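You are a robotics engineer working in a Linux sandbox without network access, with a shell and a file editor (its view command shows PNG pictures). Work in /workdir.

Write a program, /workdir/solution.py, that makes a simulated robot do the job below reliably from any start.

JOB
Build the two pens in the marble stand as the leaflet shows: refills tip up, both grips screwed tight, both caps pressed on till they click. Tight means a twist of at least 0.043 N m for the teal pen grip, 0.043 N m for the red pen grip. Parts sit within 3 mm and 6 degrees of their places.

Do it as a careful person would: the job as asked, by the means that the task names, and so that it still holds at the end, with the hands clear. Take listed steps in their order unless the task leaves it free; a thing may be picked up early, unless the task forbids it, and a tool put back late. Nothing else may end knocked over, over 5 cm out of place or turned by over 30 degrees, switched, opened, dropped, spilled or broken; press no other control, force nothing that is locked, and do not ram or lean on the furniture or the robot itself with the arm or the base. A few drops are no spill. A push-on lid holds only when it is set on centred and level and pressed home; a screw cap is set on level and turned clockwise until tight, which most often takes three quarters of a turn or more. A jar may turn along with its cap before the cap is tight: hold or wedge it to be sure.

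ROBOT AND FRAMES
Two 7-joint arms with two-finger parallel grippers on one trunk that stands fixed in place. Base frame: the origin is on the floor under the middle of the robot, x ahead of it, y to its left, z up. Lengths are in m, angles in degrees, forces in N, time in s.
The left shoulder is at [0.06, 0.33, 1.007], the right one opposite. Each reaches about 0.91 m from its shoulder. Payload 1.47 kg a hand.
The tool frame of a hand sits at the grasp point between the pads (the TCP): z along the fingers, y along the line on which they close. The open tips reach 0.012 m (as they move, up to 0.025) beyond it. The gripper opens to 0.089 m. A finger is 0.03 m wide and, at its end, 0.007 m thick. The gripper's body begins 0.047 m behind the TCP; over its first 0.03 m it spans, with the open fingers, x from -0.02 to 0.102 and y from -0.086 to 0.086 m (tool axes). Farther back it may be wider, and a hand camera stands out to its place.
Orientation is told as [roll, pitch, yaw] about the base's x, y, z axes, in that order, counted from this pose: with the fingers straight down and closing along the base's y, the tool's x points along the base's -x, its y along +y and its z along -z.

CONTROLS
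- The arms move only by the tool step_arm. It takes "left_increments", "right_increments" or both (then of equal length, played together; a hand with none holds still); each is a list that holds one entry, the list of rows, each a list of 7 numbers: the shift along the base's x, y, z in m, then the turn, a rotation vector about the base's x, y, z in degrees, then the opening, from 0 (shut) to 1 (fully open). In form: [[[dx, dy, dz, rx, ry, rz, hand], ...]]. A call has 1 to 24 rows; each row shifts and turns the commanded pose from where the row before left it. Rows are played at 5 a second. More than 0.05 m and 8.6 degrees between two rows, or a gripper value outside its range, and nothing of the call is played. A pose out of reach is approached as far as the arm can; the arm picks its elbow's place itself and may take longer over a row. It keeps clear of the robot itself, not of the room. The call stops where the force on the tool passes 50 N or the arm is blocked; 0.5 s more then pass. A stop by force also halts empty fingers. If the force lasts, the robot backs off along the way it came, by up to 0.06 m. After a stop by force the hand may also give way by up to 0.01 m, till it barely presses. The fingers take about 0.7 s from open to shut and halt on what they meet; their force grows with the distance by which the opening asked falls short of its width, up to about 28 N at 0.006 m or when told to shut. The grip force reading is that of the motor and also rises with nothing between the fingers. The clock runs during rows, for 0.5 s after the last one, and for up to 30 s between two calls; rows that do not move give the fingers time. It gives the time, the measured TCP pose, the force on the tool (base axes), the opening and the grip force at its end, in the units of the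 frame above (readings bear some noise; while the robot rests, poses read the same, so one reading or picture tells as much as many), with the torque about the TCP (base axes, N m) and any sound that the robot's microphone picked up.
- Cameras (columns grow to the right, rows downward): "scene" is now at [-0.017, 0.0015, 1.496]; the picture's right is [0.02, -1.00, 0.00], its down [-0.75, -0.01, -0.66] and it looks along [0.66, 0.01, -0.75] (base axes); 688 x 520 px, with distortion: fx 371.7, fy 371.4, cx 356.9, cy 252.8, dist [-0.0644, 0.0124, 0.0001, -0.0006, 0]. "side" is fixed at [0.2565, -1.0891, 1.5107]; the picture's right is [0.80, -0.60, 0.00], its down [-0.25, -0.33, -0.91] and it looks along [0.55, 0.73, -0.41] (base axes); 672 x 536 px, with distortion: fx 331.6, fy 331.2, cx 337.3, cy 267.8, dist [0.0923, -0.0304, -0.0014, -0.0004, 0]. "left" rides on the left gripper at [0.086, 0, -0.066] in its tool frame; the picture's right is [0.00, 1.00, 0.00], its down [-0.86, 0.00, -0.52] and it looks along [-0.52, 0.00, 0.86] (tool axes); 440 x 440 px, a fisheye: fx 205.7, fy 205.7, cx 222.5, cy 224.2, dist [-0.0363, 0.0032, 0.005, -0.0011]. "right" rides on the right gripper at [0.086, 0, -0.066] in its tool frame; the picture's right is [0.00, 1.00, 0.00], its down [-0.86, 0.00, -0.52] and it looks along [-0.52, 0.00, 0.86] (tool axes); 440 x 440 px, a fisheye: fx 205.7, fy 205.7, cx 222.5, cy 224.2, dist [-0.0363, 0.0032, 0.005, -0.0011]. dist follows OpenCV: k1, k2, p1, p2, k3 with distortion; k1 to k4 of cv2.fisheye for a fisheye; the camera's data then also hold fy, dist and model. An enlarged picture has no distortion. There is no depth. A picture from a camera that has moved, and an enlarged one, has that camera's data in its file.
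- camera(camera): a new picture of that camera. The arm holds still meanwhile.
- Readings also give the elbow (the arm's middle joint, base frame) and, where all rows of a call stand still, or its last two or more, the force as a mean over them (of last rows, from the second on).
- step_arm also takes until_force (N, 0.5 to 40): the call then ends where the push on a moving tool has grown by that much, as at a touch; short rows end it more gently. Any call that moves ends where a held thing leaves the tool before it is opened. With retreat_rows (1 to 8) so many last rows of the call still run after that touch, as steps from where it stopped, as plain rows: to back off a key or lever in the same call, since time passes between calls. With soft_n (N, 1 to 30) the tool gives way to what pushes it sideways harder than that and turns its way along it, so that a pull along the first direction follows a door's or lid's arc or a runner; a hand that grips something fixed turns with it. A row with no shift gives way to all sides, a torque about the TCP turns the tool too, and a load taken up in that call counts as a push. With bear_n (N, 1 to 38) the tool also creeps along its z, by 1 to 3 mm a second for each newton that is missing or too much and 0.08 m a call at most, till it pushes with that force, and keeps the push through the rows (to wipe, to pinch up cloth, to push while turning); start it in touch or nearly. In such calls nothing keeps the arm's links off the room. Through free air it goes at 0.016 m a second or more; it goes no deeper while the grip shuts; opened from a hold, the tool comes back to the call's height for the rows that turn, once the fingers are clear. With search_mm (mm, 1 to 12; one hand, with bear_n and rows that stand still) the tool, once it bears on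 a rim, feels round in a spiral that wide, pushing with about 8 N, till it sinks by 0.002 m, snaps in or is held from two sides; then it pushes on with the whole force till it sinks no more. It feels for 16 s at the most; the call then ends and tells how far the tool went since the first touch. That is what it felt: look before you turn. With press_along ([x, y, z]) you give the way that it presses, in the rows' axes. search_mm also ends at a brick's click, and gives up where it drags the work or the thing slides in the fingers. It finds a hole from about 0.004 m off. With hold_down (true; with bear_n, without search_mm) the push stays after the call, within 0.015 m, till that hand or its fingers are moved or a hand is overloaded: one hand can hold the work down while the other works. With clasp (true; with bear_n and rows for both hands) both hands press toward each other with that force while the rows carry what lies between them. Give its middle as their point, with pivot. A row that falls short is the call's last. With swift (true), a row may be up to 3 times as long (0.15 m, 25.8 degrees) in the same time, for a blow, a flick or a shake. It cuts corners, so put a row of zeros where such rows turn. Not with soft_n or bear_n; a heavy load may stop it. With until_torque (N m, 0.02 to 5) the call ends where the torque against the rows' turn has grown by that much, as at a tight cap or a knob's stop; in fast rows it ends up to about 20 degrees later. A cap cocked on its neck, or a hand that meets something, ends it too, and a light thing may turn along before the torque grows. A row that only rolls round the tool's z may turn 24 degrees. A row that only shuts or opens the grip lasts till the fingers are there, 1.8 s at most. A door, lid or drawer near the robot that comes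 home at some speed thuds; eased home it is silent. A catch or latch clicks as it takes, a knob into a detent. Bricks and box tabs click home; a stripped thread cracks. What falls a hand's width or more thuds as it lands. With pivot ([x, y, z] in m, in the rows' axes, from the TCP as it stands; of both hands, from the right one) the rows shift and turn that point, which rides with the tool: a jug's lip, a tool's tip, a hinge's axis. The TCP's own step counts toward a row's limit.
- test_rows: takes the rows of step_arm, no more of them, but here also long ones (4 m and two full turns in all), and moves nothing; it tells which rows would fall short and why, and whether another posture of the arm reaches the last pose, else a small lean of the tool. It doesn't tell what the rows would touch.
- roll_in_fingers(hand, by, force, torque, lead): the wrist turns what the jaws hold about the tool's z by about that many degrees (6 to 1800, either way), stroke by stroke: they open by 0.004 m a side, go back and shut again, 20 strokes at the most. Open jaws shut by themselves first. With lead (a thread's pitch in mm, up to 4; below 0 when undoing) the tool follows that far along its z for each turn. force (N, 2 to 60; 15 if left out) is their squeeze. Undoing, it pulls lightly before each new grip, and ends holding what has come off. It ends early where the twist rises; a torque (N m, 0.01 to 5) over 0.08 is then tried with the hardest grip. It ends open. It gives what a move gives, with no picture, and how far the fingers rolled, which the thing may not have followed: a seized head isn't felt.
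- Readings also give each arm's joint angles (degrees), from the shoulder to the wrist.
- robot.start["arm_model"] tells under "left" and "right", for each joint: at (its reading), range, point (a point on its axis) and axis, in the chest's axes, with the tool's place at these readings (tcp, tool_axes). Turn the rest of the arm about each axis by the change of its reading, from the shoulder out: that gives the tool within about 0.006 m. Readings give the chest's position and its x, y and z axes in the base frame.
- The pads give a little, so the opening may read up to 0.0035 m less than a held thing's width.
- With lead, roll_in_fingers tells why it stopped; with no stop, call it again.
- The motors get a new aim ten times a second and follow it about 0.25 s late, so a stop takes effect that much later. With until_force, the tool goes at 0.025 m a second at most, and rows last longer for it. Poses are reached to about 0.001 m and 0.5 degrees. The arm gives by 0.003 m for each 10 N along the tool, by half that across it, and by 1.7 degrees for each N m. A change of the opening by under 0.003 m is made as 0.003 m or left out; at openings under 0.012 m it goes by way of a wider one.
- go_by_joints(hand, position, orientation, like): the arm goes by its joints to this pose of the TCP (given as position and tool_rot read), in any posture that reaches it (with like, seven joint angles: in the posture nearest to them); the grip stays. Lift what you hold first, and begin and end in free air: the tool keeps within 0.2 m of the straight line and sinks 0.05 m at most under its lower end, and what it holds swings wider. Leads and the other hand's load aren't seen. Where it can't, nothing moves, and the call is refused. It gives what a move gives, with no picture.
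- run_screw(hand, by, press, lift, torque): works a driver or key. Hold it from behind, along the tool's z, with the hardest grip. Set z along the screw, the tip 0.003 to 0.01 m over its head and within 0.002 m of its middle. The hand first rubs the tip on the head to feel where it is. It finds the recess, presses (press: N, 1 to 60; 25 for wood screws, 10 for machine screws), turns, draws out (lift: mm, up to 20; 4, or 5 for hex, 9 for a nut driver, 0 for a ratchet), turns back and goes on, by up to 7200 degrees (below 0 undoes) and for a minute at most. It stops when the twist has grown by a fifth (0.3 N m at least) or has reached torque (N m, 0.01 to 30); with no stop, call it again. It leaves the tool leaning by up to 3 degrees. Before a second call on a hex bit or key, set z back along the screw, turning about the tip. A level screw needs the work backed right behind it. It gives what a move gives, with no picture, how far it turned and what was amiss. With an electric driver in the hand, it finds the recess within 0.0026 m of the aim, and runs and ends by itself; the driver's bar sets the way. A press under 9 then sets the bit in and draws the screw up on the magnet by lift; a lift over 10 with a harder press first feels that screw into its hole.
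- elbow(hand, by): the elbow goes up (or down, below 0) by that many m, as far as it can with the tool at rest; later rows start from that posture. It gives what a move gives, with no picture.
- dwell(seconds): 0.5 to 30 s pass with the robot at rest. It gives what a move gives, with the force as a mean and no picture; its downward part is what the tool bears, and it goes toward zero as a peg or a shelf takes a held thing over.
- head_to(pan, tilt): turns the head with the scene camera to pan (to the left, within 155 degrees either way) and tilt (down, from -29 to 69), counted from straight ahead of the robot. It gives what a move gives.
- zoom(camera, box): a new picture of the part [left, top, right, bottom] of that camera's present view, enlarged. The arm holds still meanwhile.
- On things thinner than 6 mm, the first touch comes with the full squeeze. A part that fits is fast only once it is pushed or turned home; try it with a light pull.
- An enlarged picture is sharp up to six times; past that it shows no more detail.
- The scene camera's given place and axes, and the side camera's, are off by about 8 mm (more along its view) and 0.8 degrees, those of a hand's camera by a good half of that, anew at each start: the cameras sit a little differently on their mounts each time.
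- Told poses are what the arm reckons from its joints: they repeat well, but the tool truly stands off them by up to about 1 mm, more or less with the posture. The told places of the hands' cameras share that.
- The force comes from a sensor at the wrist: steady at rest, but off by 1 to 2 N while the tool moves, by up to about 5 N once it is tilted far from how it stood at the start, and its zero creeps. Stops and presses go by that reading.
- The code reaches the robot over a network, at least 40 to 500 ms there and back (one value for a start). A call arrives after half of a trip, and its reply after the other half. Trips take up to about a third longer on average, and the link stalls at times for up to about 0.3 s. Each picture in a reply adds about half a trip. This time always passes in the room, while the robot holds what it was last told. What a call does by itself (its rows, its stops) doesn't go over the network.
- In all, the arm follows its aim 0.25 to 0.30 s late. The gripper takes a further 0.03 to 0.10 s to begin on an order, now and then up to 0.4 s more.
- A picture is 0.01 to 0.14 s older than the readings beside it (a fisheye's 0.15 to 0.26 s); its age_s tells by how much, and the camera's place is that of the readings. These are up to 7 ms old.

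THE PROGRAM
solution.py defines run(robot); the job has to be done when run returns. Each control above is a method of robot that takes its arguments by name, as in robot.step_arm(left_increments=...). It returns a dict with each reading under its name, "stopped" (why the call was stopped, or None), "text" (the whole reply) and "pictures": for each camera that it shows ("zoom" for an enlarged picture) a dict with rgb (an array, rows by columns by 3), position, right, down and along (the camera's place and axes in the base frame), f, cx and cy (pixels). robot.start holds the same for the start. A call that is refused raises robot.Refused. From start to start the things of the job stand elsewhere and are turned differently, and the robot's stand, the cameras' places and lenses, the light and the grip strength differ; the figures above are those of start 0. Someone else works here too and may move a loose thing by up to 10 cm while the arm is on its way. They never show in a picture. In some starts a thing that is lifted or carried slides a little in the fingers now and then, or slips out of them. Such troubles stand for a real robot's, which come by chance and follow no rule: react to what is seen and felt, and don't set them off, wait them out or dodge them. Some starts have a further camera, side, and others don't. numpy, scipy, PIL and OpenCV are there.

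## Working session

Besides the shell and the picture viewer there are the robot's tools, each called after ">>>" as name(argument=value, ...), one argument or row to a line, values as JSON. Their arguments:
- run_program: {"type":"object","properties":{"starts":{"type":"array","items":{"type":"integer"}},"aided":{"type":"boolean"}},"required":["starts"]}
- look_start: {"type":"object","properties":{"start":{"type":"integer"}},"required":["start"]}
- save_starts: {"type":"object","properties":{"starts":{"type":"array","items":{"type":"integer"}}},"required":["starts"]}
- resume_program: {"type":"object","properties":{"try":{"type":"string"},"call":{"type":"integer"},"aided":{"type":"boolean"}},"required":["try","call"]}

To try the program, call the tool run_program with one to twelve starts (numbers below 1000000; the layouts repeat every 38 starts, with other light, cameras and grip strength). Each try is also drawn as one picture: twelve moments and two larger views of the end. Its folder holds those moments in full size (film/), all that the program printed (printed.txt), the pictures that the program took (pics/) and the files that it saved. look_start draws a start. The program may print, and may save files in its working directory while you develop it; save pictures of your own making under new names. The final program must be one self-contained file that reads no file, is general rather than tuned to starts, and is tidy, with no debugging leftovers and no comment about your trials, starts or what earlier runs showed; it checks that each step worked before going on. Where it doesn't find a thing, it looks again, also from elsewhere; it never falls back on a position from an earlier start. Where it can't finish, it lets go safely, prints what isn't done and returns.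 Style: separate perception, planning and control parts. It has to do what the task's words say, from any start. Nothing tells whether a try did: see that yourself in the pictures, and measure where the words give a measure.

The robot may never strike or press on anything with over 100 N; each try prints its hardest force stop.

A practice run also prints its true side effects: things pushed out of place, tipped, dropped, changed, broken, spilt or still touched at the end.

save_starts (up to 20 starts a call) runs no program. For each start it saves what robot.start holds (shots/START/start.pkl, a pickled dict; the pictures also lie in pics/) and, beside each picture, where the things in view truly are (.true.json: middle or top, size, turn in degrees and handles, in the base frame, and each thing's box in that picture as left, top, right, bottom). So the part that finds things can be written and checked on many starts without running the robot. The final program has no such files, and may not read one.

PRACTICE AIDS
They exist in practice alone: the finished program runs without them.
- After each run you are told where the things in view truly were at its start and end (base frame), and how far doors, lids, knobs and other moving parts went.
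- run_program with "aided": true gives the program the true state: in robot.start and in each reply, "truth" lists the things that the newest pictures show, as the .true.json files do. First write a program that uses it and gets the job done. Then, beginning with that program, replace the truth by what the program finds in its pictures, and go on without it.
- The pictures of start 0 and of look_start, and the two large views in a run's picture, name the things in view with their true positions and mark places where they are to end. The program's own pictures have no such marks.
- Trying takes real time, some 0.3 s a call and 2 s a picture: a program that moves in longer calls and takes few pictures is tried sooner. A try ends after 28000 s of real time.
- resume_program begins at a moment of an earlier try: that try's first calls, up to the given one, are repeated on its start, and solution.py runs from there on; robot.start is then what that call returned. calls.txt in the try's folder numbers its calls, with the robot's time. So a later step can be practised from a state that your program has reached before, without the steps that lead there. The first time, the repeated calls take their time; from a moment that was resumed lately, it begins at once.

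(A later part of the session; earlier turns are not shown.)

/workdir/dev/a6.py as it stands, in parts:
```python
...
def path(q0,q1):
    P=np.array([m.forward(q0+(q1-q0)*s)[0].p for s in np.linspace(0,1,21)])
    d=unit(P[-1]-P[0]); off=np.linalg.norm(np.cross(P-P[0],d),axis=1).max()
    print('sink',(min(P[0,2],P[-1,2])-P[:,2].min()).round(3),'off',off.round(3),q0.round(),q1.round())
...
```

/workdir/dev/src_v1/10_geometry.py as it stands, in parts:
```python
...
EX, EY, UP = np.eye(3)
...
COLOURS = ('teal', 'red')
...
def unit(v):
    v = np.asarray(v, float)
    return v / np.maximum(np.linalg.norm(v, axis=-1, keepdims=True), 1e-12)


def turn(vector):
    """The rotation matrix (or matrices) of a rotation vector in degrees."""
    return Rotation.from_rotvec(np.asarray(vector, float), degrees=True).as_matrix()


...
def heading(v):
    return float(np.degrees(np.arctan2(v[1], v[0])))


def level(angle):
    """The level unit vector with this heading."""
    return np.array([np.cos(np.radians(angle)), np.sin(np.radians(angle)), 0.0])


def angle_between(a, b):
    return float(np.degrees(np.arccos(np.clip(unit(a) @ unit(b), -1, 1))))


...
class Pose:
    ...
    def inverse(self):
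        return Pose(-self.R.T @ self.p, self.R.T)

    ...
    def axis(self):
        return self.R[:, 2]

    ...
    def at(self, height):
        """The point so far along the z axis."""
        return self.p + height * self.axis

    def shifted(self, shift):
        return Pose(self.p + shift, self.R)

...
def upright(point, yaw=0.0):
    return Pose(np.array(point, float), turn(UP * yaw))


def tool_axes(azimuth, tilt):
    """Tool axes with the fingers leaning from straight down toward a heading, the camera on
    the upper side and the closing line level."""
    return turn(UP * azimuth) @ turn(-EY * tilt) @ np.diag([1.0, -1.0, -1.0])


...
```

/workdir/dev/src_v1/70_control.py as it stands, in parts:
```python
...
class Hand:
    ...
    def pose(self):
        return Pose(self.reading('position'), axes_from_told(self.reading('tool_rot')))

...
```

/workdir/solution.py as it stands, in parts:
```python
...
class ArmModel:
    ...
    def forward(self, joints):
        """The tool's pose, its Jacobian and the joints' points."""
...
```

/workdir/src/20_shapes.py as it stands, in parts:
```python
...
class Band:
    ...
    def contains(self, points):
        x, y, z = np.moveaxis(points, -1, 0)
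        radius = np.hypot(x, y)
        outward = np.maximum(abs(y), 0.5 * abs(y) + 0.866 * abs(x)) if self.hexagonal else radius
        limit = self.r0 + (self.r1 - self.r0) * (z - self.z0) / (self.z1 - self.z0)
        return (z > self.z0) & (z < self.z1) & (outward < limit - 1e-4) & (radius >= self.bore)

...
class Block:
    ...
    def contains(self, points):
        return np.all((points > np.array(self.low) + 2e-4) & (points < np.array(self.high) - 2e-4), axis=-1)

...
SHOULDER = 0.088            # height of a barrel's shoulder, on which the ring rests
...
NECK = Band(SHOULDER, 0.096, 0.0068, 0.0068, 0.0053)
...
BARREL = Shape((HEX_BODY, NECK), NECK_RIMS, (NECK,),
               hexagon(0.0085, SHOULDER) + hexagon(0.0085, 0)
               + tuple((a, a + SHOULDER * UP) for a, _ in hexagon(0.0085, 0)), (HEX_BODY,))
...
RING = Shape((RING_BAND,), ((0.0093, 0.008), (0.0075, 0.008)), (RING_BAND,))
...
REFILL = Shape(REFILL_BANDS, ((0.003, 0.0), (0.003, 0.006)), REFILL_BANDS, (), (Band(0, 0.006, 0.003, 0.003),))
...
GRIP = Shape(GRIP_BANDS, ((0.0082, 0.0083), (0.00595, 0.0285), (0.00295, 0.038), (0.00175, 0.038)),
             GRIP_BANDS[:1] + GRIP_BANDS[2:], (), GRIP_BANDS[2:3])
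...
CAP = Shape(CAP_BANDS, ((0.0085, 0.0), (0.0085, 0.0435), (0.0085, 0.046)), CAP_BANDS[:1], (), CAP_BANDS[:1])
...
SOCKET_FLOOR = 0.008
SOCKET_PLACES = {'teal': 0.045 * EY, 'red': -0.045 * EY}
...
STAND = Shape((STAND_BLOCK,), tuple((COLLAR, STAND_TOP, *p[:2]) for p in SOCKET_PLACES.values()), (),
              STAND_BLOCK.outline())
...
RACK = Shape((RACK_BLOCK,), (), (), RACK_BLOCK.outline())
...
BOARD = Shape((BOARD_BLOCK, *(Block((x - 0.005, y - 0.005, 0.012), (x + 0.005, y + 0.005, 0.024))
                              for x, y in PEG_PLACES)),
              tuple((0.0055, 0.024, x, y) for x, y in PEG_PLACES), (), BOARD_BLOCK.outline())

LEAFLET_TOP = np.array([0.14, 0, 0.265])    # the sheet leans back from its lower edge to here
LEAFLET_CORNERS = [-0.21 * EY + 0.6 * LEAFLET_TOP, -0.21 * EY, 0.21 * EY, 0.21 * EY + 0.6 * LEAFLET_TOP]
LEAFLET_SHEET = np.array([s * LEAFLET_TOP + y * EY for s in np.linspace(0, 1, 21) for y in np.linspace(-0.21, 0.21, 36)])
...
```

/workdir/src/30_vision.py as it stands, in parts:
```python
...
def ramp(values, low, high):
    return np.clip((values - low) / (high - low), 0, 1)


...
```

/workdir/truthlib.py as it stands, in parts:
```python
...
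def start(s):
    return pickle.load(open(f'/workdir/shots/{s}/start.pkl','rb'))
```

View /workdir/pics/m.png

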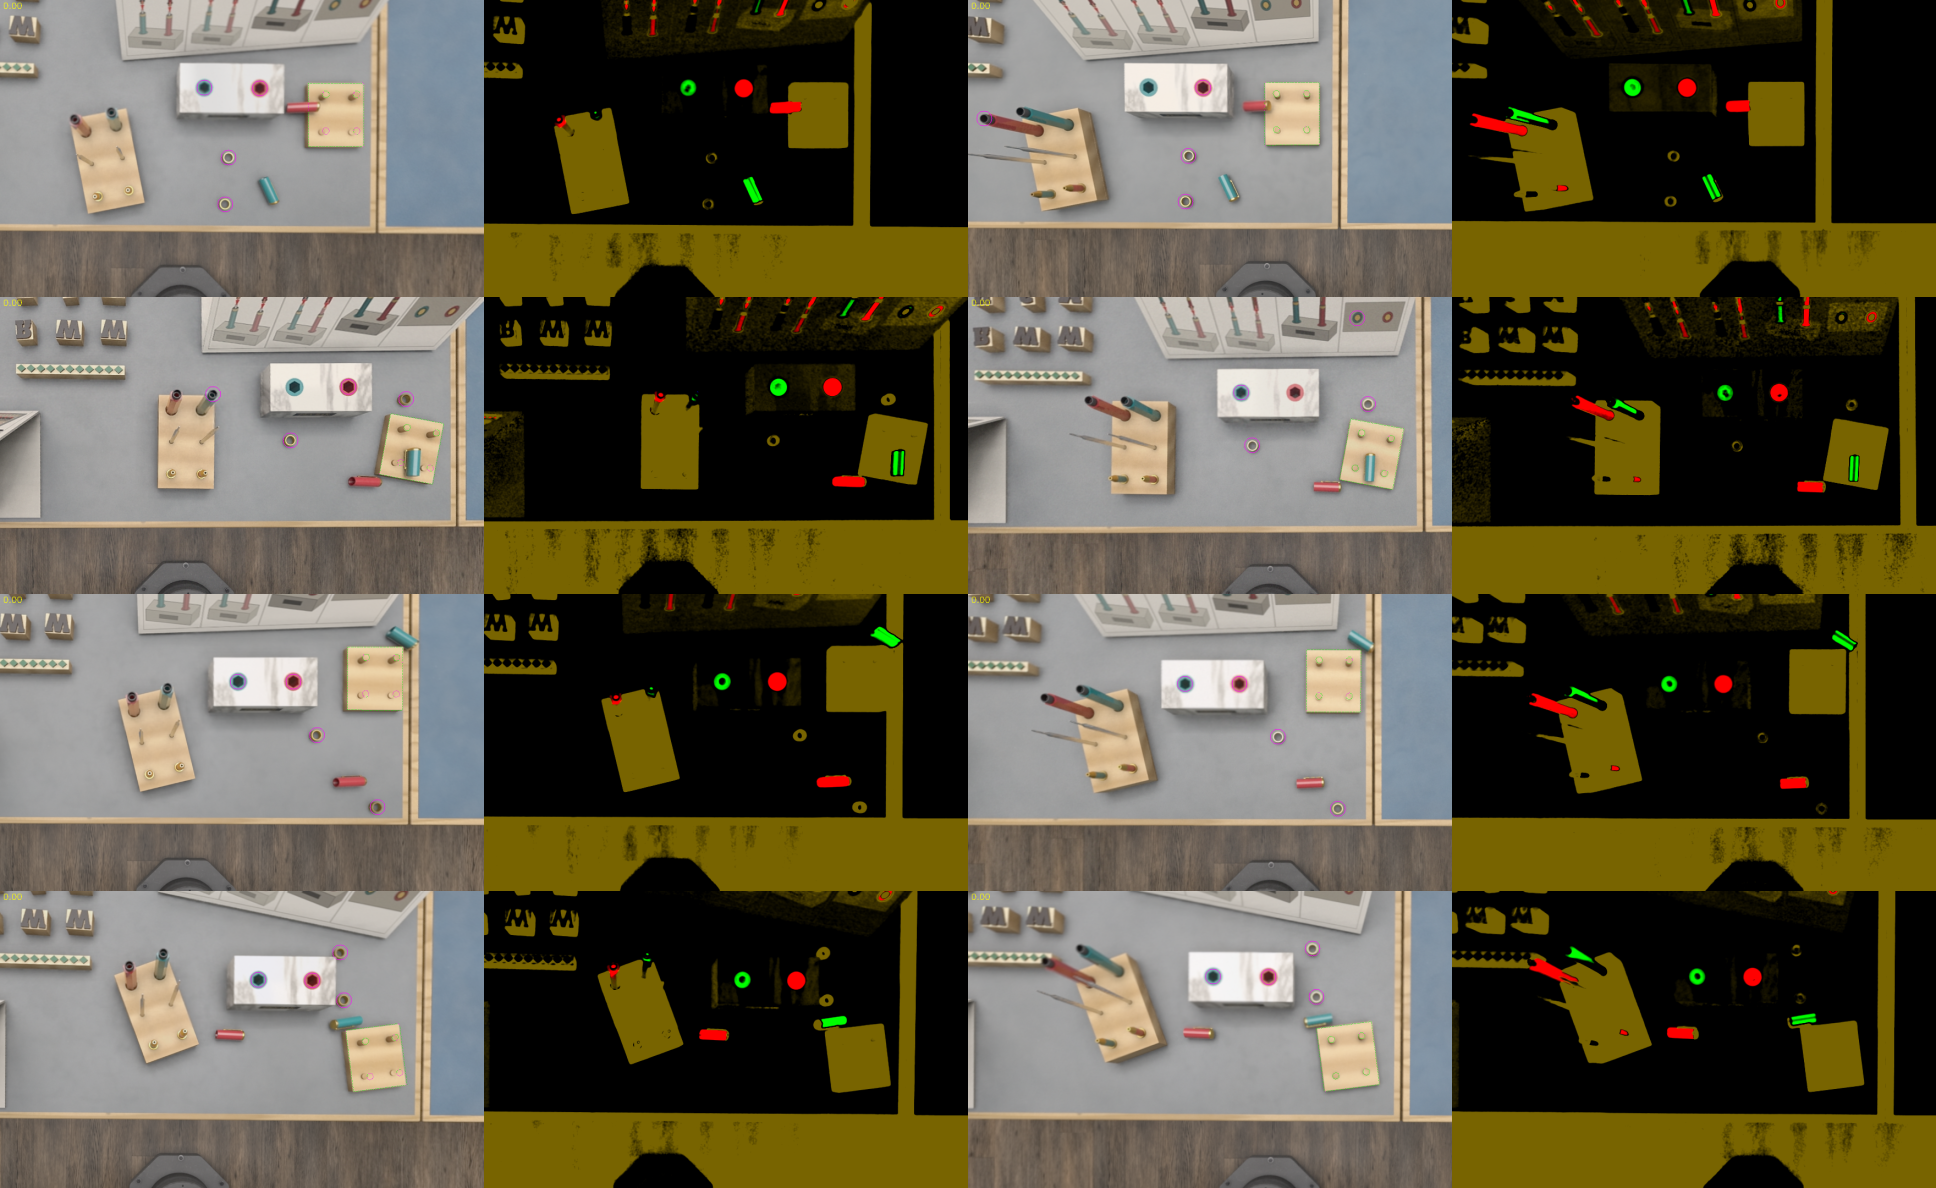

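```bash
cd /workdir; sed -i 's/LEAFLET_TOP = np.array(\[0.14, 0, 0.265\])/LEAFLET_TOP = np.array([0.13, 0, 0.265])/' src/20_shapes.py
cat > src/25_world.py <<'EOF'


# ======================================================================================
# What is known of the parts and where things are
# ======================================================================================

@dataclass(frozen=True, eq=False)
class Kind:
    """One kind of pen part. Heights in the pen count from the socket's floor."""
    name: str
    shape: Shape
    widths: tuple           # least and most between the pads
    seat: float             # height of its foot in the finished pen
    entry: float            # height at which its foot meets the pen on the way down
    engaged: float          # with its foot lower than this it may be let go
    standing_holds: tuple   # heights on the part for the pads' lowest corner, the best first
    lying_holds: tuple      # the same for the middle of the pads, when it lies
    coloured: bool = False
    slot: tuple = ()        # x and z of its foot in the rack
    travel: float = 0.0     # how far above its seat it rests until it is screwed or pressed

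    @property
    def radius(self):
        return self.widths[0] / 2


BARRELS = Kind('barrel', BARREL, (0.017, 0.0197), 0.0, 0.032, 0.012, (0.067, 0.076, 0.052),
               (0.070, 0.058, 0.046), True, (0.055, 0.006))
RINGS = Kind('ring', RING, (0.0186, 0.019), SHOULDER, NECK.z1, 0.0925, (0.0015,), (0.008, 0.014))
REFILLS = Kind('refill', REFILL, (0.006, 0.006), 0.005, NECK.z1, 0.060, (0.088, 0.075),
               (0.086, 0.072, 0.058), False, (0.0, 0.006))
GRIPS = Kind('grip', GRIP, (0.0115, 0.0122), 0.089, 0.131, 0.0945, (0.011,), (0.027, 0.031), True,
             (-0.055, 0.021), 0.003)
CAPS = Kind('cap', CAP, (0.017, 0.0192), 0.098, 0.131, 0.116, (0.016,), (0.026, 0.019, 0.033, 0.012), True,
            (), 0.002)
KINDS = (BARRELS, RINGS, REFILLS, GRIPS, CAPS)      # in the leaflet's order
RACK_COLUMNS = (0.026, -0.026)


@dataclass(eq=False)
class Part:
    kind: Kind
    colour: str             # None for rings and refills, which suit either pen
    pose: Pose

    @property
    def middle(self):
        return self.pose.at(self.kind.shape.length / 2)

    @property
    def stands(self):
        return self.pose.axis[2] > 0.8

    @property
    def skin(self):
        return self.pose(self.kind.shape.skin)


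class Scene:
    """The poses of the things on the table; None for one that has not been seen."""

    def __init__(self):
        self.stand = self.leaflet = self.rack = self.board = None
        self.loose = []
        self.pens = {colour: [] for colour in COLOURS}

    @property
    def table(self):
        return self.stand.p[2]

    def in_pen(self, colour, height):
        """The pose of a part whose foot is at this height in a pen."""
        return self.stand @ upright(SOCKET_PLACES[colour] + (SOCKET_FLOOR + height) * UP)

    def has(self, kind, colour):
        return any(part.kind is kind for part in self.pens[colour])

    def supply(self, kind, colour):
        return [part for part in self.loose if part.kind is kind and part.colour in (colour, None)]

    def missing(self, kind, colour=None):
        """How many parts of a kind, or of that colour, are neither in a pen nor found."""
        pens = [colour] if colour else COLOURS
        found = [part for part in self.loose if part.kind is kind and (not colour or part.colour == colour)]
        return sum(not self.has(kind, pen) for pen in pens) - len(found)

    def fixtures(self):
        return [(shape, pose) for shape, pose in ((STAND, self.stand), (RACK, self.rack), (BOARD, self.board)) if pose]

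    def solids(self, without=()):
        parts = self.loose + [part for pen in self.pens.values() for part in pen]
        return self.fixtures() + [(part.kind.shape, part.pose) for part in parts if part not in without]

    def leaflet_sheet(self):
        """Points on the leaflet; while it is unseen, wherever it may be behind the stand."""
        if self.leaflet:
            return self.leaflet(LEAFLET_SHEET)
        return self.stand(LEAFLET_SHEET + 0.06 * EX)

    def obstacles(self, without=()):
        return np.vstack([pose(shape.skin) for shape, pose in self.solids(without)] + [self.leaflet_sheet()])

    def support(self, point):
        """The height of what a thing at this place would rest on."""
        tops = [shape.body[0].high[2] for shape, pose in self.fixtures()
                if shape.body[0].contains(np.r_[pose.inverse(point)[:2], 0.005])]
        return self.table + max(tops, default=0.0)
EOF
cat > src/50_kinematics.py <<'EOF'


# ======================================================================================
# Planning: the arms' reach and postures
# ======================================================================================

@dataclass
class Posture:
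    """How an arm stands for a tool pose when its elbow is up."""
    elbow: np.ndarray
    stretch: float          # from the shoulder to the wrist
    bend: float             # of the wrist, downward
    twist: float            # of the forearm
    roll: float             # of the tool


class ArmModel:
    """The geometry of one arm, from the model that the robot tells."""

    def __init__(self, start, side):
        model = start['arm_model'][side]
        chest = Pose(np.array(start['chest position'], float), np.array(start['chest axes'], float).T)
        points = chest(model['point'])
        self.side = side
        self.shoulder, elbow, wrist = points[1], points[3], points[5]
        self.upper, self.fore = np.linalg.norm(elbow - self.shoulder), np.linalg.norm(wrist - elbow)
        self.crook = 90 - abs(angle_between(chest.R @ model['axis'][4], wrist - elbow) - 90)
        wrist = (chest @ Pose(np.array(model['tcp']), np.array(model['tool_axes']).T)).inverse(wrist)
        self.wrist_back, self.wrist_offset = -wrist[2], np.hypot(*wrist[:2])

    def spare_reach(self, tool):
        """By how much the arm is short of full stretch at a tool pose."""
        shoulder = tool.inverse(self.shoulder)
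        return self.upper + self.fore - np.hypot(shoulder[2] + self.wrist_back, np.hypot(*shoulder[:2]) - self.wrist_offset)

    def bearing(self, point):
        return heading(point - self.shoulder)

    def within_reach(self, tool, spare=0.012):
        """The pose, drawn in toward the shoulder as far as needed."""
        for _ in range(4):
            tool = tool.shifted(min(self.spare_reach(tool) - spare, 0) * level(self.bearing(tool.p)))
        return tool

    def posture(self, tool):
        back = tool.at(-self.wrist_back)
        outward = level(self.bearing(tool.p))
        for _ in range(4):
            wrist = back - self.wrist_offset * outward
            stretch = np.linalg.norm(wrist - self.shoulder)
            along, across = (wrist - self.shoulder) / stretch, level(self.bearing(wrist) + 90)
            out = min((self.upper ** 2 - self.fore ** 2 + stretch ** 2) / (2 * stretch), self.upper)
            elbow = self.shoulder + out * along + np.sqrt(self.upper ** 2 - out ** 2) * np.cross(along, across)
            forearm = turn(across * self.crook) @ unit(wrist - elbow)
            hinge = unit(np.cross(forearm, tool.axis) + 1e-6 * across)
            sign = np.sign(hinge @ across)
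            outward = sign * np.cross(tool.axis, hinge)
        return Posture(elbow, stretch, sign * angle_between(forearm, tool.axis),
                       angle_between(sign * hinge, across), angle_between(outward, tool.R[:, 0]))

    def strain(self, tool):
        """How awkward a tool pose is for the arm: near 0 when easy, infinite when ruled out."""
        spare = self.spare_reach(tool)
        if spare < 0.006:
            return np.inf
        posture = self.posture(tool)
        if posture.stretch < 0.22 or posture.roll > 160 or posture.twist > 75:
            return np.inf
        return float(3 * ramp(-spare, -0.035, 0) ** 2 + 3 * ramp(-posture.stretch, -0.33, -0.22) ** 2
                     + 2 * ramp(-abs(posture.bend), -22, 0) + (posture.twist / 50) ** 2 + (posture.roll / 150) ** 2)
EOF
cat > dev/a10.py <<'EOF'
exec(open('/workdir/dev/devlib.py').read())
import time
sys.path.insert(0,'/workdir'); import truthlib
New=ArmModel
exec(open('/workdir/dev/src_v1/50_kinematics.py').read())
st=truthlib.start(12); m=New(st,'left'); o=ArmModel(st,'left'); print(m.upper,m.fore,m.crook,m.wrist_back,m.wrist_offset)
for p,az,t in (((.62,.08,.89),10,30),((.62,.08,.89),-24,30),((.62,.08,.89),-24,90),((.62,.08,.89),-24,60),((.77,.08,.89),-20,90),((.77,-.01,.89),-20,30),((.41,.02,.76),-40,15),((.41,.02,.76),-40,30),((.45,.245,.79),-6,30),((.45,.245,.79),-6,15),((.55,.09,.77),-147,0),((.7,0,.88),20,30),((.7,0,.88),-70,30)):
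    T=Pose(np.array(p),tool_axes(az,t)); q=o.posture(T); t0=time.time(); s=m.strain(T); dt=time.time()-t0; P=m.posture(T)
    print(p,az,t,q.round() if q is not None else None,'stretch %.3f bend %.0f twist %.0f roll %.0f spare %.3f strain %.2f'%(P.stretch,P.bend,P.twist,P.roll,m.spare_reach(T),s),P.elbow.round(2),o.forward(q)[2][3].round(2),'%.1fms'%(dt*1e3))
EOF
python3 dev/a10.py
```

```text
0.29762558695069874 0.35120463381451505 12.753523997498974 0.2468071900002875 0.07596856913624049
(0.62, 0.08, 0.89) 10 30 [ 64.  24. -39. 115. -11.  22.  50.] stretch 0.460 bend 28 twist 39 roll 69 spare 0.198 strain 0.83 [0.19 0.26 1.27] [0.16 0.2  1.26] 0.5ms
(0.62, 0.08, 0.89) -24 30 [ 24.  18.  -0. 121.  -0.  12.   0.] stretch 0.428 bend 12 twist 0 roll 0 spare 0.221 strain 0.94 [0.19 0.27 1.27] [0.19 0.27 1.27] 0.5ms
(0.62, 0.08, 0.89) -24 90 [ 24.  51.   0. 124.   0. -85.  -0.] stretch 0.414 bend -85 twist 0 roll 0 spare 0.280 strain 0.00 [0.3  0.22 1.15] [0.3  0.22 1.15] 0.5ms
(0.62, 0.08, 0.89) -24 60 [ 24.  26.  -0. 135.   0. -41.  -0.] stretch 0.366 bend -41 twist 0 roll 0 spare 0.282 strain 0.00 [0.22 0.26 1.25] [0.22 0.26 1.25] 0.5ms
(0.77, 0.08, 0.89) -20 90 [ 19.  64.  -0.  90.  -1. -64.   1.] stretch 0.541 bend -64 twist 1 roll 0 spare 0.141 strain 0.00 [0.33 0.24 1.09] [0.33 0.24 1.09] 0.5ms
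(0.77, -0.01, 0.89) -20 30 [29. 50. -4. 67. -1. 33.  7.] stretch 0.602 bend 33 twist 6 roll 10 spare 0.047 strain 0.02 [0.29 0.22 1.15] [0.29 0.21 1.15] 0.5ms
(0.41, 0.02, 0.76) -40 15 [ 43.  17.  -2. 142.  -0.   6.   2.] stretch 0.332 bend 6 twist 3 roll 4 spare 0.317 strain 1.48 [0.16 0.24 1.27] [0.16 0.24 1.27] 0.5ms
(0.41, 0.02, 0.76) -40 30 [ 45.  20.  -2. 151.   1. -22.   1.] stretch 0.288 bend -22 twist 4 roll 1 spare 0.361 strain 0.50 [0.17 0.23 1.26] [0.17 0.23 1.26] 0.5ms
(0.45, 0.245, 0.79) -6 30 [ 29.   6. -10. 165.  16. -21.  -3.] stretch 0.218 bend -21 twist 19 roll 6 spare 0.434 strain inf [0.14 0.3  1.29] [0.14 0.3  1.29] 0.4ms
(0.45, 0.245, 0.79) -6 15 [ 16.   2.  -4. 156. -10.   7.  15.] stretch 0.264 bend 7 twist 10 roll 14 spare 0.387 strain 2.48 [0.12 0.32 1.3 ] [0.12 0.32 1.3 ] 0.5ms
(0.55, 0.09, 0.77) -147 0 [  16.   31.   11.  110.   -9.   40. -115.] stretch 0.470 bend 39 twist 0 roll 121 spare 0.179 strain 0.65 [0.23 0.25 1.23] [0.24 0.27 1.23] 0.5ms
(0.7, 0, 0.88) 20 30 [ 53.  46. -29.  79.  -5.  41.  59.] stretch 0.578 bend 46 twist 34 roll 73 spare 0.075 strain 0.69 [0.26 0.2  1.19] [0.23 0.15 1.18] 0.5ms
(0.7, 0, 0.88) -70 30 [  2.  45.  28.  81.   5.  38. -54.] stretch 0.571 bend 42 twist 33 roll 69 spare 0.082 strain 0.65 [0.28 0.24 1.19] [0.3  0.3  1.18] 0.5ms
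```

```bash
cd /workdir && ls && ls src dev && wc -l src/*.py
```

```text
__pycache__
dev
pics
runs
shots
solution.py
src
start0
truthlib.py
dev:
a1.py
a10.py
a2.py
a3.py
a4.py
a5.py
a6.py
a7.py
a8.py
a9.py
build.sh
devlib.py
e1.py
e10.py
e11.py
e12.py
e13.py
e14.py
e15.py
e2.py
e3.py
e4.py
e5.py
e6.py
e7.py
e8.py
e9.py
ecommon.py
hooks.py
lay.py
mont.py
src_v1
xbase.py
xkin.py

src:
00_head.py
10_geometry.py
20_shapes.py
25_world.py
30_vision.py
40_survey.py
50_kinematics.py
70_control.py
   15 src/00_head.py
  118 src/10_geometry.py
  206 src/20_shapes.py
  107 src/25_world.py
  257 src/30_vision.py
  136 src/40_survey.py
   70 src/50_kinematics.py
  143 src/70_control.py
 1052 total
```

```bash
cd /workdir && cat src/00_head.py src/10_geometry.py src/20_shapes.py
```

```text
"""Builds two rollerball pens in the marble stand, following the leaflet.

Barrels, rings, refills, grips and caps are found with the hand cameras, which calibrate
themselves on the stand's sockets. The file runs from geometry through perception, planning
and control to the job itself. Lengths are in m and angles in degrees.
"""
import itertools
from dataclasses import dataclass, field, replace
from functools import cached_property

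import cv2
import numpy as np
from scipy.optimize import least_squares
from scipy.spatial.transform import Rotation


# ======================================================================================
# Geometry
# ======================================================================================

EX, EY, UP = np.eye(3)
SIDES = ('left', 'right')
COLOURS = ('teal', 'red')


class Trouble(Exception):
    """A step did not work out."""


def unit(v):
    v = np.asarray(v, float)
    return v / np.maximum(np.linalg.norm(v, axis=-1, keepdims=True), 1e-12)


def turn(vector):
    """The rotation matrix (or matrices) of a rotation vector in degrees."""
    return Rotation.from_rotvec(np.asarray(vector, float), degrees=True).as_matrix()


def turn_vector(matrix):
    return Rotation.from_matrix(matrix).as_rotvec(degrees=True)


def wrap(angle, period=360.0):
    return (angle + period / 2) % period - period / 2


def heading(v):
    return float(np.degrees(np.arctan2(v[1], v[0])))


def level(angle):
    """The level unit vector with this heading."""
    return np.array([np.cos(np.radians(angle)), np.sin(np.radians(angle)), 0.0])


def angle_between(a, b):
    return float(np.degrees(np.arccos(np.clip(unit(a) @ unit(b), -1, 1))))


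def swing(a, b):
    """The smallest rotation that takes direction a to direction b."""
    return turn(unit(np.cross(a, b)) * angle_between(a, b))


def apart(a, b):
    """The level distance between two points."""
    return float(np.hypot(a[0] - b[0], a[1] - b[1]))


@dataclass(frozen=True)
class Pose:
    p: np.ndarray
    R: np.ndarray = field(default_factory=lambda: np.eye(3))

    def __matmul__(self, other):
        return Pose(self.p + self.R @ other.p, self.R @ other.R)

    def __call__(self, points):
        return np.asarray(points, float) @ self.R.T + self.p

    @property
    def inverse(self):
        return Pose(-self.R.T @ self.p, self.R.T)

    @property
    def axis(self):
        return self.R[:, 2]

    @property
    def yaw(self):
        return heading(self.R[:, 0])

    def at(self, height):
        """The point so far along the z axis."""
        return self.p + height * self.axis

    def shifted(self, shift):
        return Pose(self.p + shift, self.R)

    def turned(self, rotation, about):
        return Pose(about + rotation @ (self.p - about), rotation @ self.R)

    def toward(self, other, share):
        rotation = turn(share * turn_vector(other.R @ self.R.T))
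        return Pose(self.p + share * (other.p - self.p), rotation @ self.R)

    def gap(self, other):
        """Distance and angle to another pose."""
        return (float(np.linalg.norm(other.p - self.p)),
                float(np.linalg.norm(turn_vector(other.R @ self.R.T))))


def upright(point, yaw=0.0):
    return Pose(np.array(point, float), turn(UP * yaw))


def tool_axes(azimuth, tilt):
    """Tool axes with the fingers leaning from straight down toward a heading, the camera on
    the upper side and the closing line level."""
    return turn(UP * azimuth) @ turn(-EY * tilt) @ np.diag([1.0, -1.0, -1.0])


TOLD_ZERO = np.diag([-1.0, 1.0, -1.0])


def axes_from_told(angles):
    return Rotation.from_euler('xyz', angles, degrees=True).as_matrix() @ TOLD_ZERO


def told_from_axes(axes):
    return Rotation.from_matrix(axes @ TOLD_ZERO.T).as_euler('xyz', degrees=True).tolist()

# ======================================================================================
# Shapes of the things and of the gripper
# ======================================================================================

@dataclass(frozen=True)
class Band:
    """A slice of a thing along its z axis: a cone or tube, round or hexagonal."""
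    z0: float
    z1: float
    r0: float
    r1: float
    bore: float = 0.0
    hexagonal: bool = False

    def contains(self, points):
        x, y, z = np.moveaxis(points, -1, 0)
        radius = np.hypot(x, y)
        outward = np.maximum(abs(y), 0.5 * abs(y) + 0.866 * abs(x)) if self.hexagonal else radius
        limit = self.r0 + (self.r1 - self.r0) * (z - self.z0) / (self.z1 - self.z0)
        return (z > self.z0) & (z < self.z1) & (outward < limit - 1e-4) & (radius >= self.bore)

    def skin(self, spacing=0.004):
        shares = np.linspace(0, 1, 2 + int((self.z1 - self.z0) / spacing))
        around = np.array([level(a) * (1.155 if self.hexagonal and a % 60 == 0 else 1) for a in range(0, 360, 30)])
        return np.vstack([(self.r0 + s * (self.r1 - self.r0)) * around + (self.z0 + s * (self.z1 - self.z0)) * UP
                          for s in shares])


@dataclass(frozen=True)
class Block:
    """A box between two corners."""
    low: tuple
    high: tuple

    def contains(self, points):
        return np.all((points > np.array(self.low) + 2e-4) & (points < np.array(self.high) - 2e-4), axis=-1)

    def skin(self, spacing=0.005):
        x, y, z = (np.linspace(a, b, 2 + int((b - a) / spacing)) for a, b in zip(self.low, self.high))
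        grid = np.stack(np.meshgrid(x, y, z, indexing='ij'), -1)
        inside = np.zeros(grid.shape[:3], bool)
        inside[1:-1, 1:-1, :-1] = True
        return grid[~inside]

    def outline(self):
        """The edges round the top."""
        (x0, y0, _), (x1, y1, z) = self.low, self.high
        return polygon([(x0, y0, z), (x1, y0, z), (x1, y1, z), (x0, y1, z)])

    def uprights(self):
        return tuple((np.r_[corner[:2], self.low[2]], corner) for corner, _ in self.outline())


@dataclass(frozen=True)
class Shape:
    """A thing in its own frame. A part has its origin at its foot, and its z axis points to
    the end that is on top in the finished pen."""
    body: tuple
    circles: tuple = ()     # (radius, height[, x, y]) of round edges that show in a picture
    flanks: tuple = ()      # bands whose outline shows in a picture
    lines: tuple = ()       # (start, end) of straight edges that show in a picture
    painted: tuple = ()     # bands that bear the thing's colour

    def contains(self, points):
        return np.any([piece.contains(points) for piece in self.body], axis=0)

    @cached_property
    def skin(self):
        """Points spread over the outside."""
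        return np.vstack([piece.skin() for piece in self.body])

    @cached_property
    def length(self):
        return float(self.skin[:, 2].max())

    def edges(self, eye, spacing):
        """Points and tangents of the edges, as seen from an eye in the thing's frame."""
        points, tangents = [], []
        for radius, height, *middle in self.circles:
            a = np.linspace(0, 2 * np.pi, int(np.clip(2 * np.pi * radius / spacing, 12, 100)), False)
            points.append(np.c_[radius * np.cos(a), radius * np.sin(a), 0 * a] + [*(middle or (0, 0)), height])
            tangents.append(np.c_[-np.sin(a), np.cos(a), 0 * a])
        lines = list(self.lines)
        for band in self.flanks:
            slope = (band.r1 - band.r0) / (band.z1 - band.z0)
            cosine = (band.r0 + slope * (eye[2] - band.z0)) / max(np.hypot(*eye[:2]), 1e-9)
            if abs(cosine) < 1:
                for sign in (-1, 1):
                    out = level(heading(eye) + sign * np.degrees(np.arccos(cosine)))
                    lines.append((band.r0 * out + band.z0 * UP, band.r1 * out + band.z1 * UP))
        for start, end in lines:
            seen_length = np.linalg.norm(np.cross(end - start, unit(eye - (start + end) / 2)))
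            count = int(np.clip(seen_length / spacing, 2, 40))
            points.append(start + np.outer((np.arange(count) + 0.5) / count, end - start))
            tangents.append(np.tile(unit(end - start), (count, 1)))
        return np.vstack(points), np.vstack(tangents)

    def paint(self, eye):
        """Points on the coloured bands that face the eye."""
        return np.array([1.02 * band.r0 * level(heading(eye) + a) + z * UP for band in self.painted
                         for z in np.linspace(band.z0, band.z1, 9)[1:-1] for a in (-40, -20, 20, 40)])


def polygon(corners):
    corners = np.array(corners, float)
    return tuple(zip(corners, np.roll(corners, -1, axis=0)))


def hexagon(apothem, height):
    return polygon([apothem / 0.866 * level(60 * k) + height * UP for k in range(6)])


SHOULDER = 0.088            # height of a barrel's shoulder, on which the ring rests
HEX_BODY = Band(0, SHOULDER, 0.0085, 0.0085, hexagonal=True)
NECK = Band(SHOULDER, 0.096, 0.0068, 0.0068, 0.0053)
NECK_RIMS = ((0.00533, NECK.z1), (0.00625, NECK.z1))
BARREL = Shape((HEX_BODY, NECK), NECK_RIMS, (NECK,),
               hexagon(0.0085, SHOULDER) + hexagon(0.0085, 0)
               + tuple((a, a + SHOULDER * UP) for a, _ in hexagon(0.0085, 0)), (HEX_BODY,))
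BARREL_TOP = Shape(BARREL.body, NECK_RIMS, (), hexagon(0.0085, SHOULDER))
NECK_TOP = Shape(BARREL.body, NECK_RIMS)

RING_BAND = Band(0, 0.008, 0.0093, 0.0093, 0.0075)
RING = Shape((RING_BAND,), ((0.0093, 0.008), (0.0075, 0.008)), (RING_BAND,))

REFILL_BANDS = (Band(0, 0.103, 0.003, 0.003), Band(0.103, 0.107, 0.003, 0.0012),
                Band(0.107, 0.123, 0.0012, 0.0012), Band(0.123, 0.126, 0.0012, 0.0005))
REFILL = Shape(REFILL_BANDS, ((0.003, 0.0), (0.003, 0.006)), REFILL_BANDS, (), (Band(0, 0.006, 0.003, 0.003),))

GRIP_BANDS = (Band(0, 0.007, 0.005, 0.005), Band(0.007, 0.0085, 0.0082, 0.0082),
              Band(0.0085, 0.0285, 0.00595, 0.00595), Band(0.0285, 0.038, 0.00595, 0.00295))
GRIP = Shape(GRIP_BANDS, ((0.0082, 0.0083), (0.00595, 0.0285), (0.00295, 0.038), (0.00175, 0.038)),
             GRIP_BANDS[:1] + GRIP_BANDS[2:], (), GRIP_BANDS[2:3])

CAP_BANDS = (Band(0, 0.0435, 0.0085, 0.0085), Band(0.0435, 0.046, 0.0085, 0.0085), Band(0.046, 0.048, 0.0085, 0.005))
CAP = Shape(CAP_BANDS, ((0.0085, 0.0), (0.0085, 0.0435), (0.0085, 0.046)), CAP_BANDS[:1], (), CAP_BANDS[:1])
CLIP_BAR = Block((0.0085, -0.00175, 0.013), (0.0106, 0.00175, 0.0455))      # on the cap's +x side
CLIP = Shape(CAP_BANDS + (CLIP_BAR,), (), (), CLIP_BAR.outline() + CLIP_BAR.uprights()[1:3])

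# The stand, rack, board and leaflet have their origins on the table and x toward their backs.
STAND_TOP = 0.040
SOCKET_FLOOR = 0.008
SOCKET_PLACES = {'teal': 0.045 * EY, 'red': -0.045 * EY}
COLLAR = 0.015
STAND_BLOCK = Block((-0.040, -0.085, 0), (0.040, 0.085, STAND_TOP))
STAND = Shape((STAND_BLOCK,), tuple((COLLAR, STAND_TOP, *p[:2]) for p in SOCKET_PLACES.values()), (),
              STAND_BLOCK.outline())
SOCKET = Shape((Band(-0.001, 0, COLLAR, COLLAR, COLLAR),), ((COLLAR, 0.0),), (), hexagon(0.0088, 0))

RACK_BLOCK = Block((-0.080, -0.048, 0), (0.080, 0.048, 0.028))
RACK = Shape((RACK_BLOCK,), (), (), RACK_BLOCK.outline())

PEG_PLACES = tuple(itertools.product((-0.031, 0.031), (-0.026, 0.026)))
BOARD_BLOCK = Block((-0.055, -0.048, 0), (0.055, 0.048, 0.012))
BOARD = Shape((BOARD_BLOCK, *(Block((x - 0.005, y - 0.005, 0.012), (x + 0.005, y + 0.005, 0.024))
                              for x, y in PEG_PLACES)),
              tuple((0.0055, 0.024, x, y) for x, y in PEG_PLACES), (), BOARD_BLOCK.outline())

LEAFLET_TOP = np.array([0.13, 0, 0.265])    # the sheet leans back from its lower edge to here
LEAFLET_CORNERS = [-0.21 * EY + 0.6 * LEAFLET_TOP, -0.21 * EY, 0.21 * EY, 0.21 * EY + 0.6 * LEAFLET_TOP]
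LEAFLET_SHEET = np.array([s * LEAFLET_TOP + y * EY for s in np.linspace(0, 1, 21) for y in np.linspace(-0.21, 0.21, 36)])
LEAFLET = Shape((Block((0, -0.21, 0), (0.193, 0.21, 0.001)),), (), (), polygon(LEAFLET_CORNERS)[:3])

FULL_OPENING = 0.089
PAD_HALF_WIDTH = 0.016
CAMERA_MOUNT = Pose(np.array([0.086, 0, -0.066]),
                    np.array([[0, 1, 0], [-0.8562, 0, -0.5167], [-0.5167, 0, 0.8562]]).T)


def tip_reach(opening):
    """How far the finger tips stand beyond the TCP; the linkage swings them as they open."""
    return np.sqrt(0.055 ** 2 - (opening / 2 - 0.009) ** 2) - 0.030


def gripper_boxes(opening):
    """The hand as boxes (low corner, high corner) in the tool frame, mirrored in y."""
    pad, tip = opening / 2, tip_reach(opening)
    knuckle = 0.062 + 0.27 * opening
    return np.array([
        [(-0.016, pad, tip - 0.010), (0.016, pad + 0.007, tip)],
        [(-0.016, pad, tip - 0.042), (0.016, pad + 0.013, tip - 0.010)],
        [(-0.014, pad + 0.002, -0.047), (0.014, pad + 0.022, tip - 0.042)],
        [(-0.014, pad + 0.002, -0.050), (0.014, knuckle - 0.012, tip - 0.052)],
        [(-0.014, 0.030, -0.085), (0.014, knuckle, tip - 0.062)],
        [(-0.020, 0, -0.062), (0.030, 0.052, -0.047)],
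        [(-0.026, 0, -0.085), (0.034, 0.052, -0.062)],
        [(-0.038, 0, -0.160), (0.038, 0.052, -0.085)],
        [(-0.056, 0, -0.127), (-0.030, 0.019, -0.083)],
        [(0.030, 0, -0.130), (0.080, 0.010, -0.070)],
        [(0.068, 0, -0.098), (0.110, 0.020, -0.058)],
        [(-0.050, 0, -0.300), (0.050, 0.050, -0.160)]])


def box_distances(points, boxes):
    """Distances of tool-frame points from each of the mirrored boxes."""
    points = np.array(points, np.float32)
    points[..., 1] = abs(points[..., 1])
    boxes = boxes.astype(np.float32)
    squares = sum(np.maximum(np.maximum(boxes[:, 0, k] - points[..., k, None], points[..., k, None] - boxes[:, 1, k]), 0) ** 2
                  for k in range(3))
    return np.sqrt(squares)


def box_corners(boxes):
    return np.array([(x, side * y, z) for box in boxes for x in box[:, 0] for y in box[:, 1]
                     for z in box[:, 2] for side in (-1, 1)])
```

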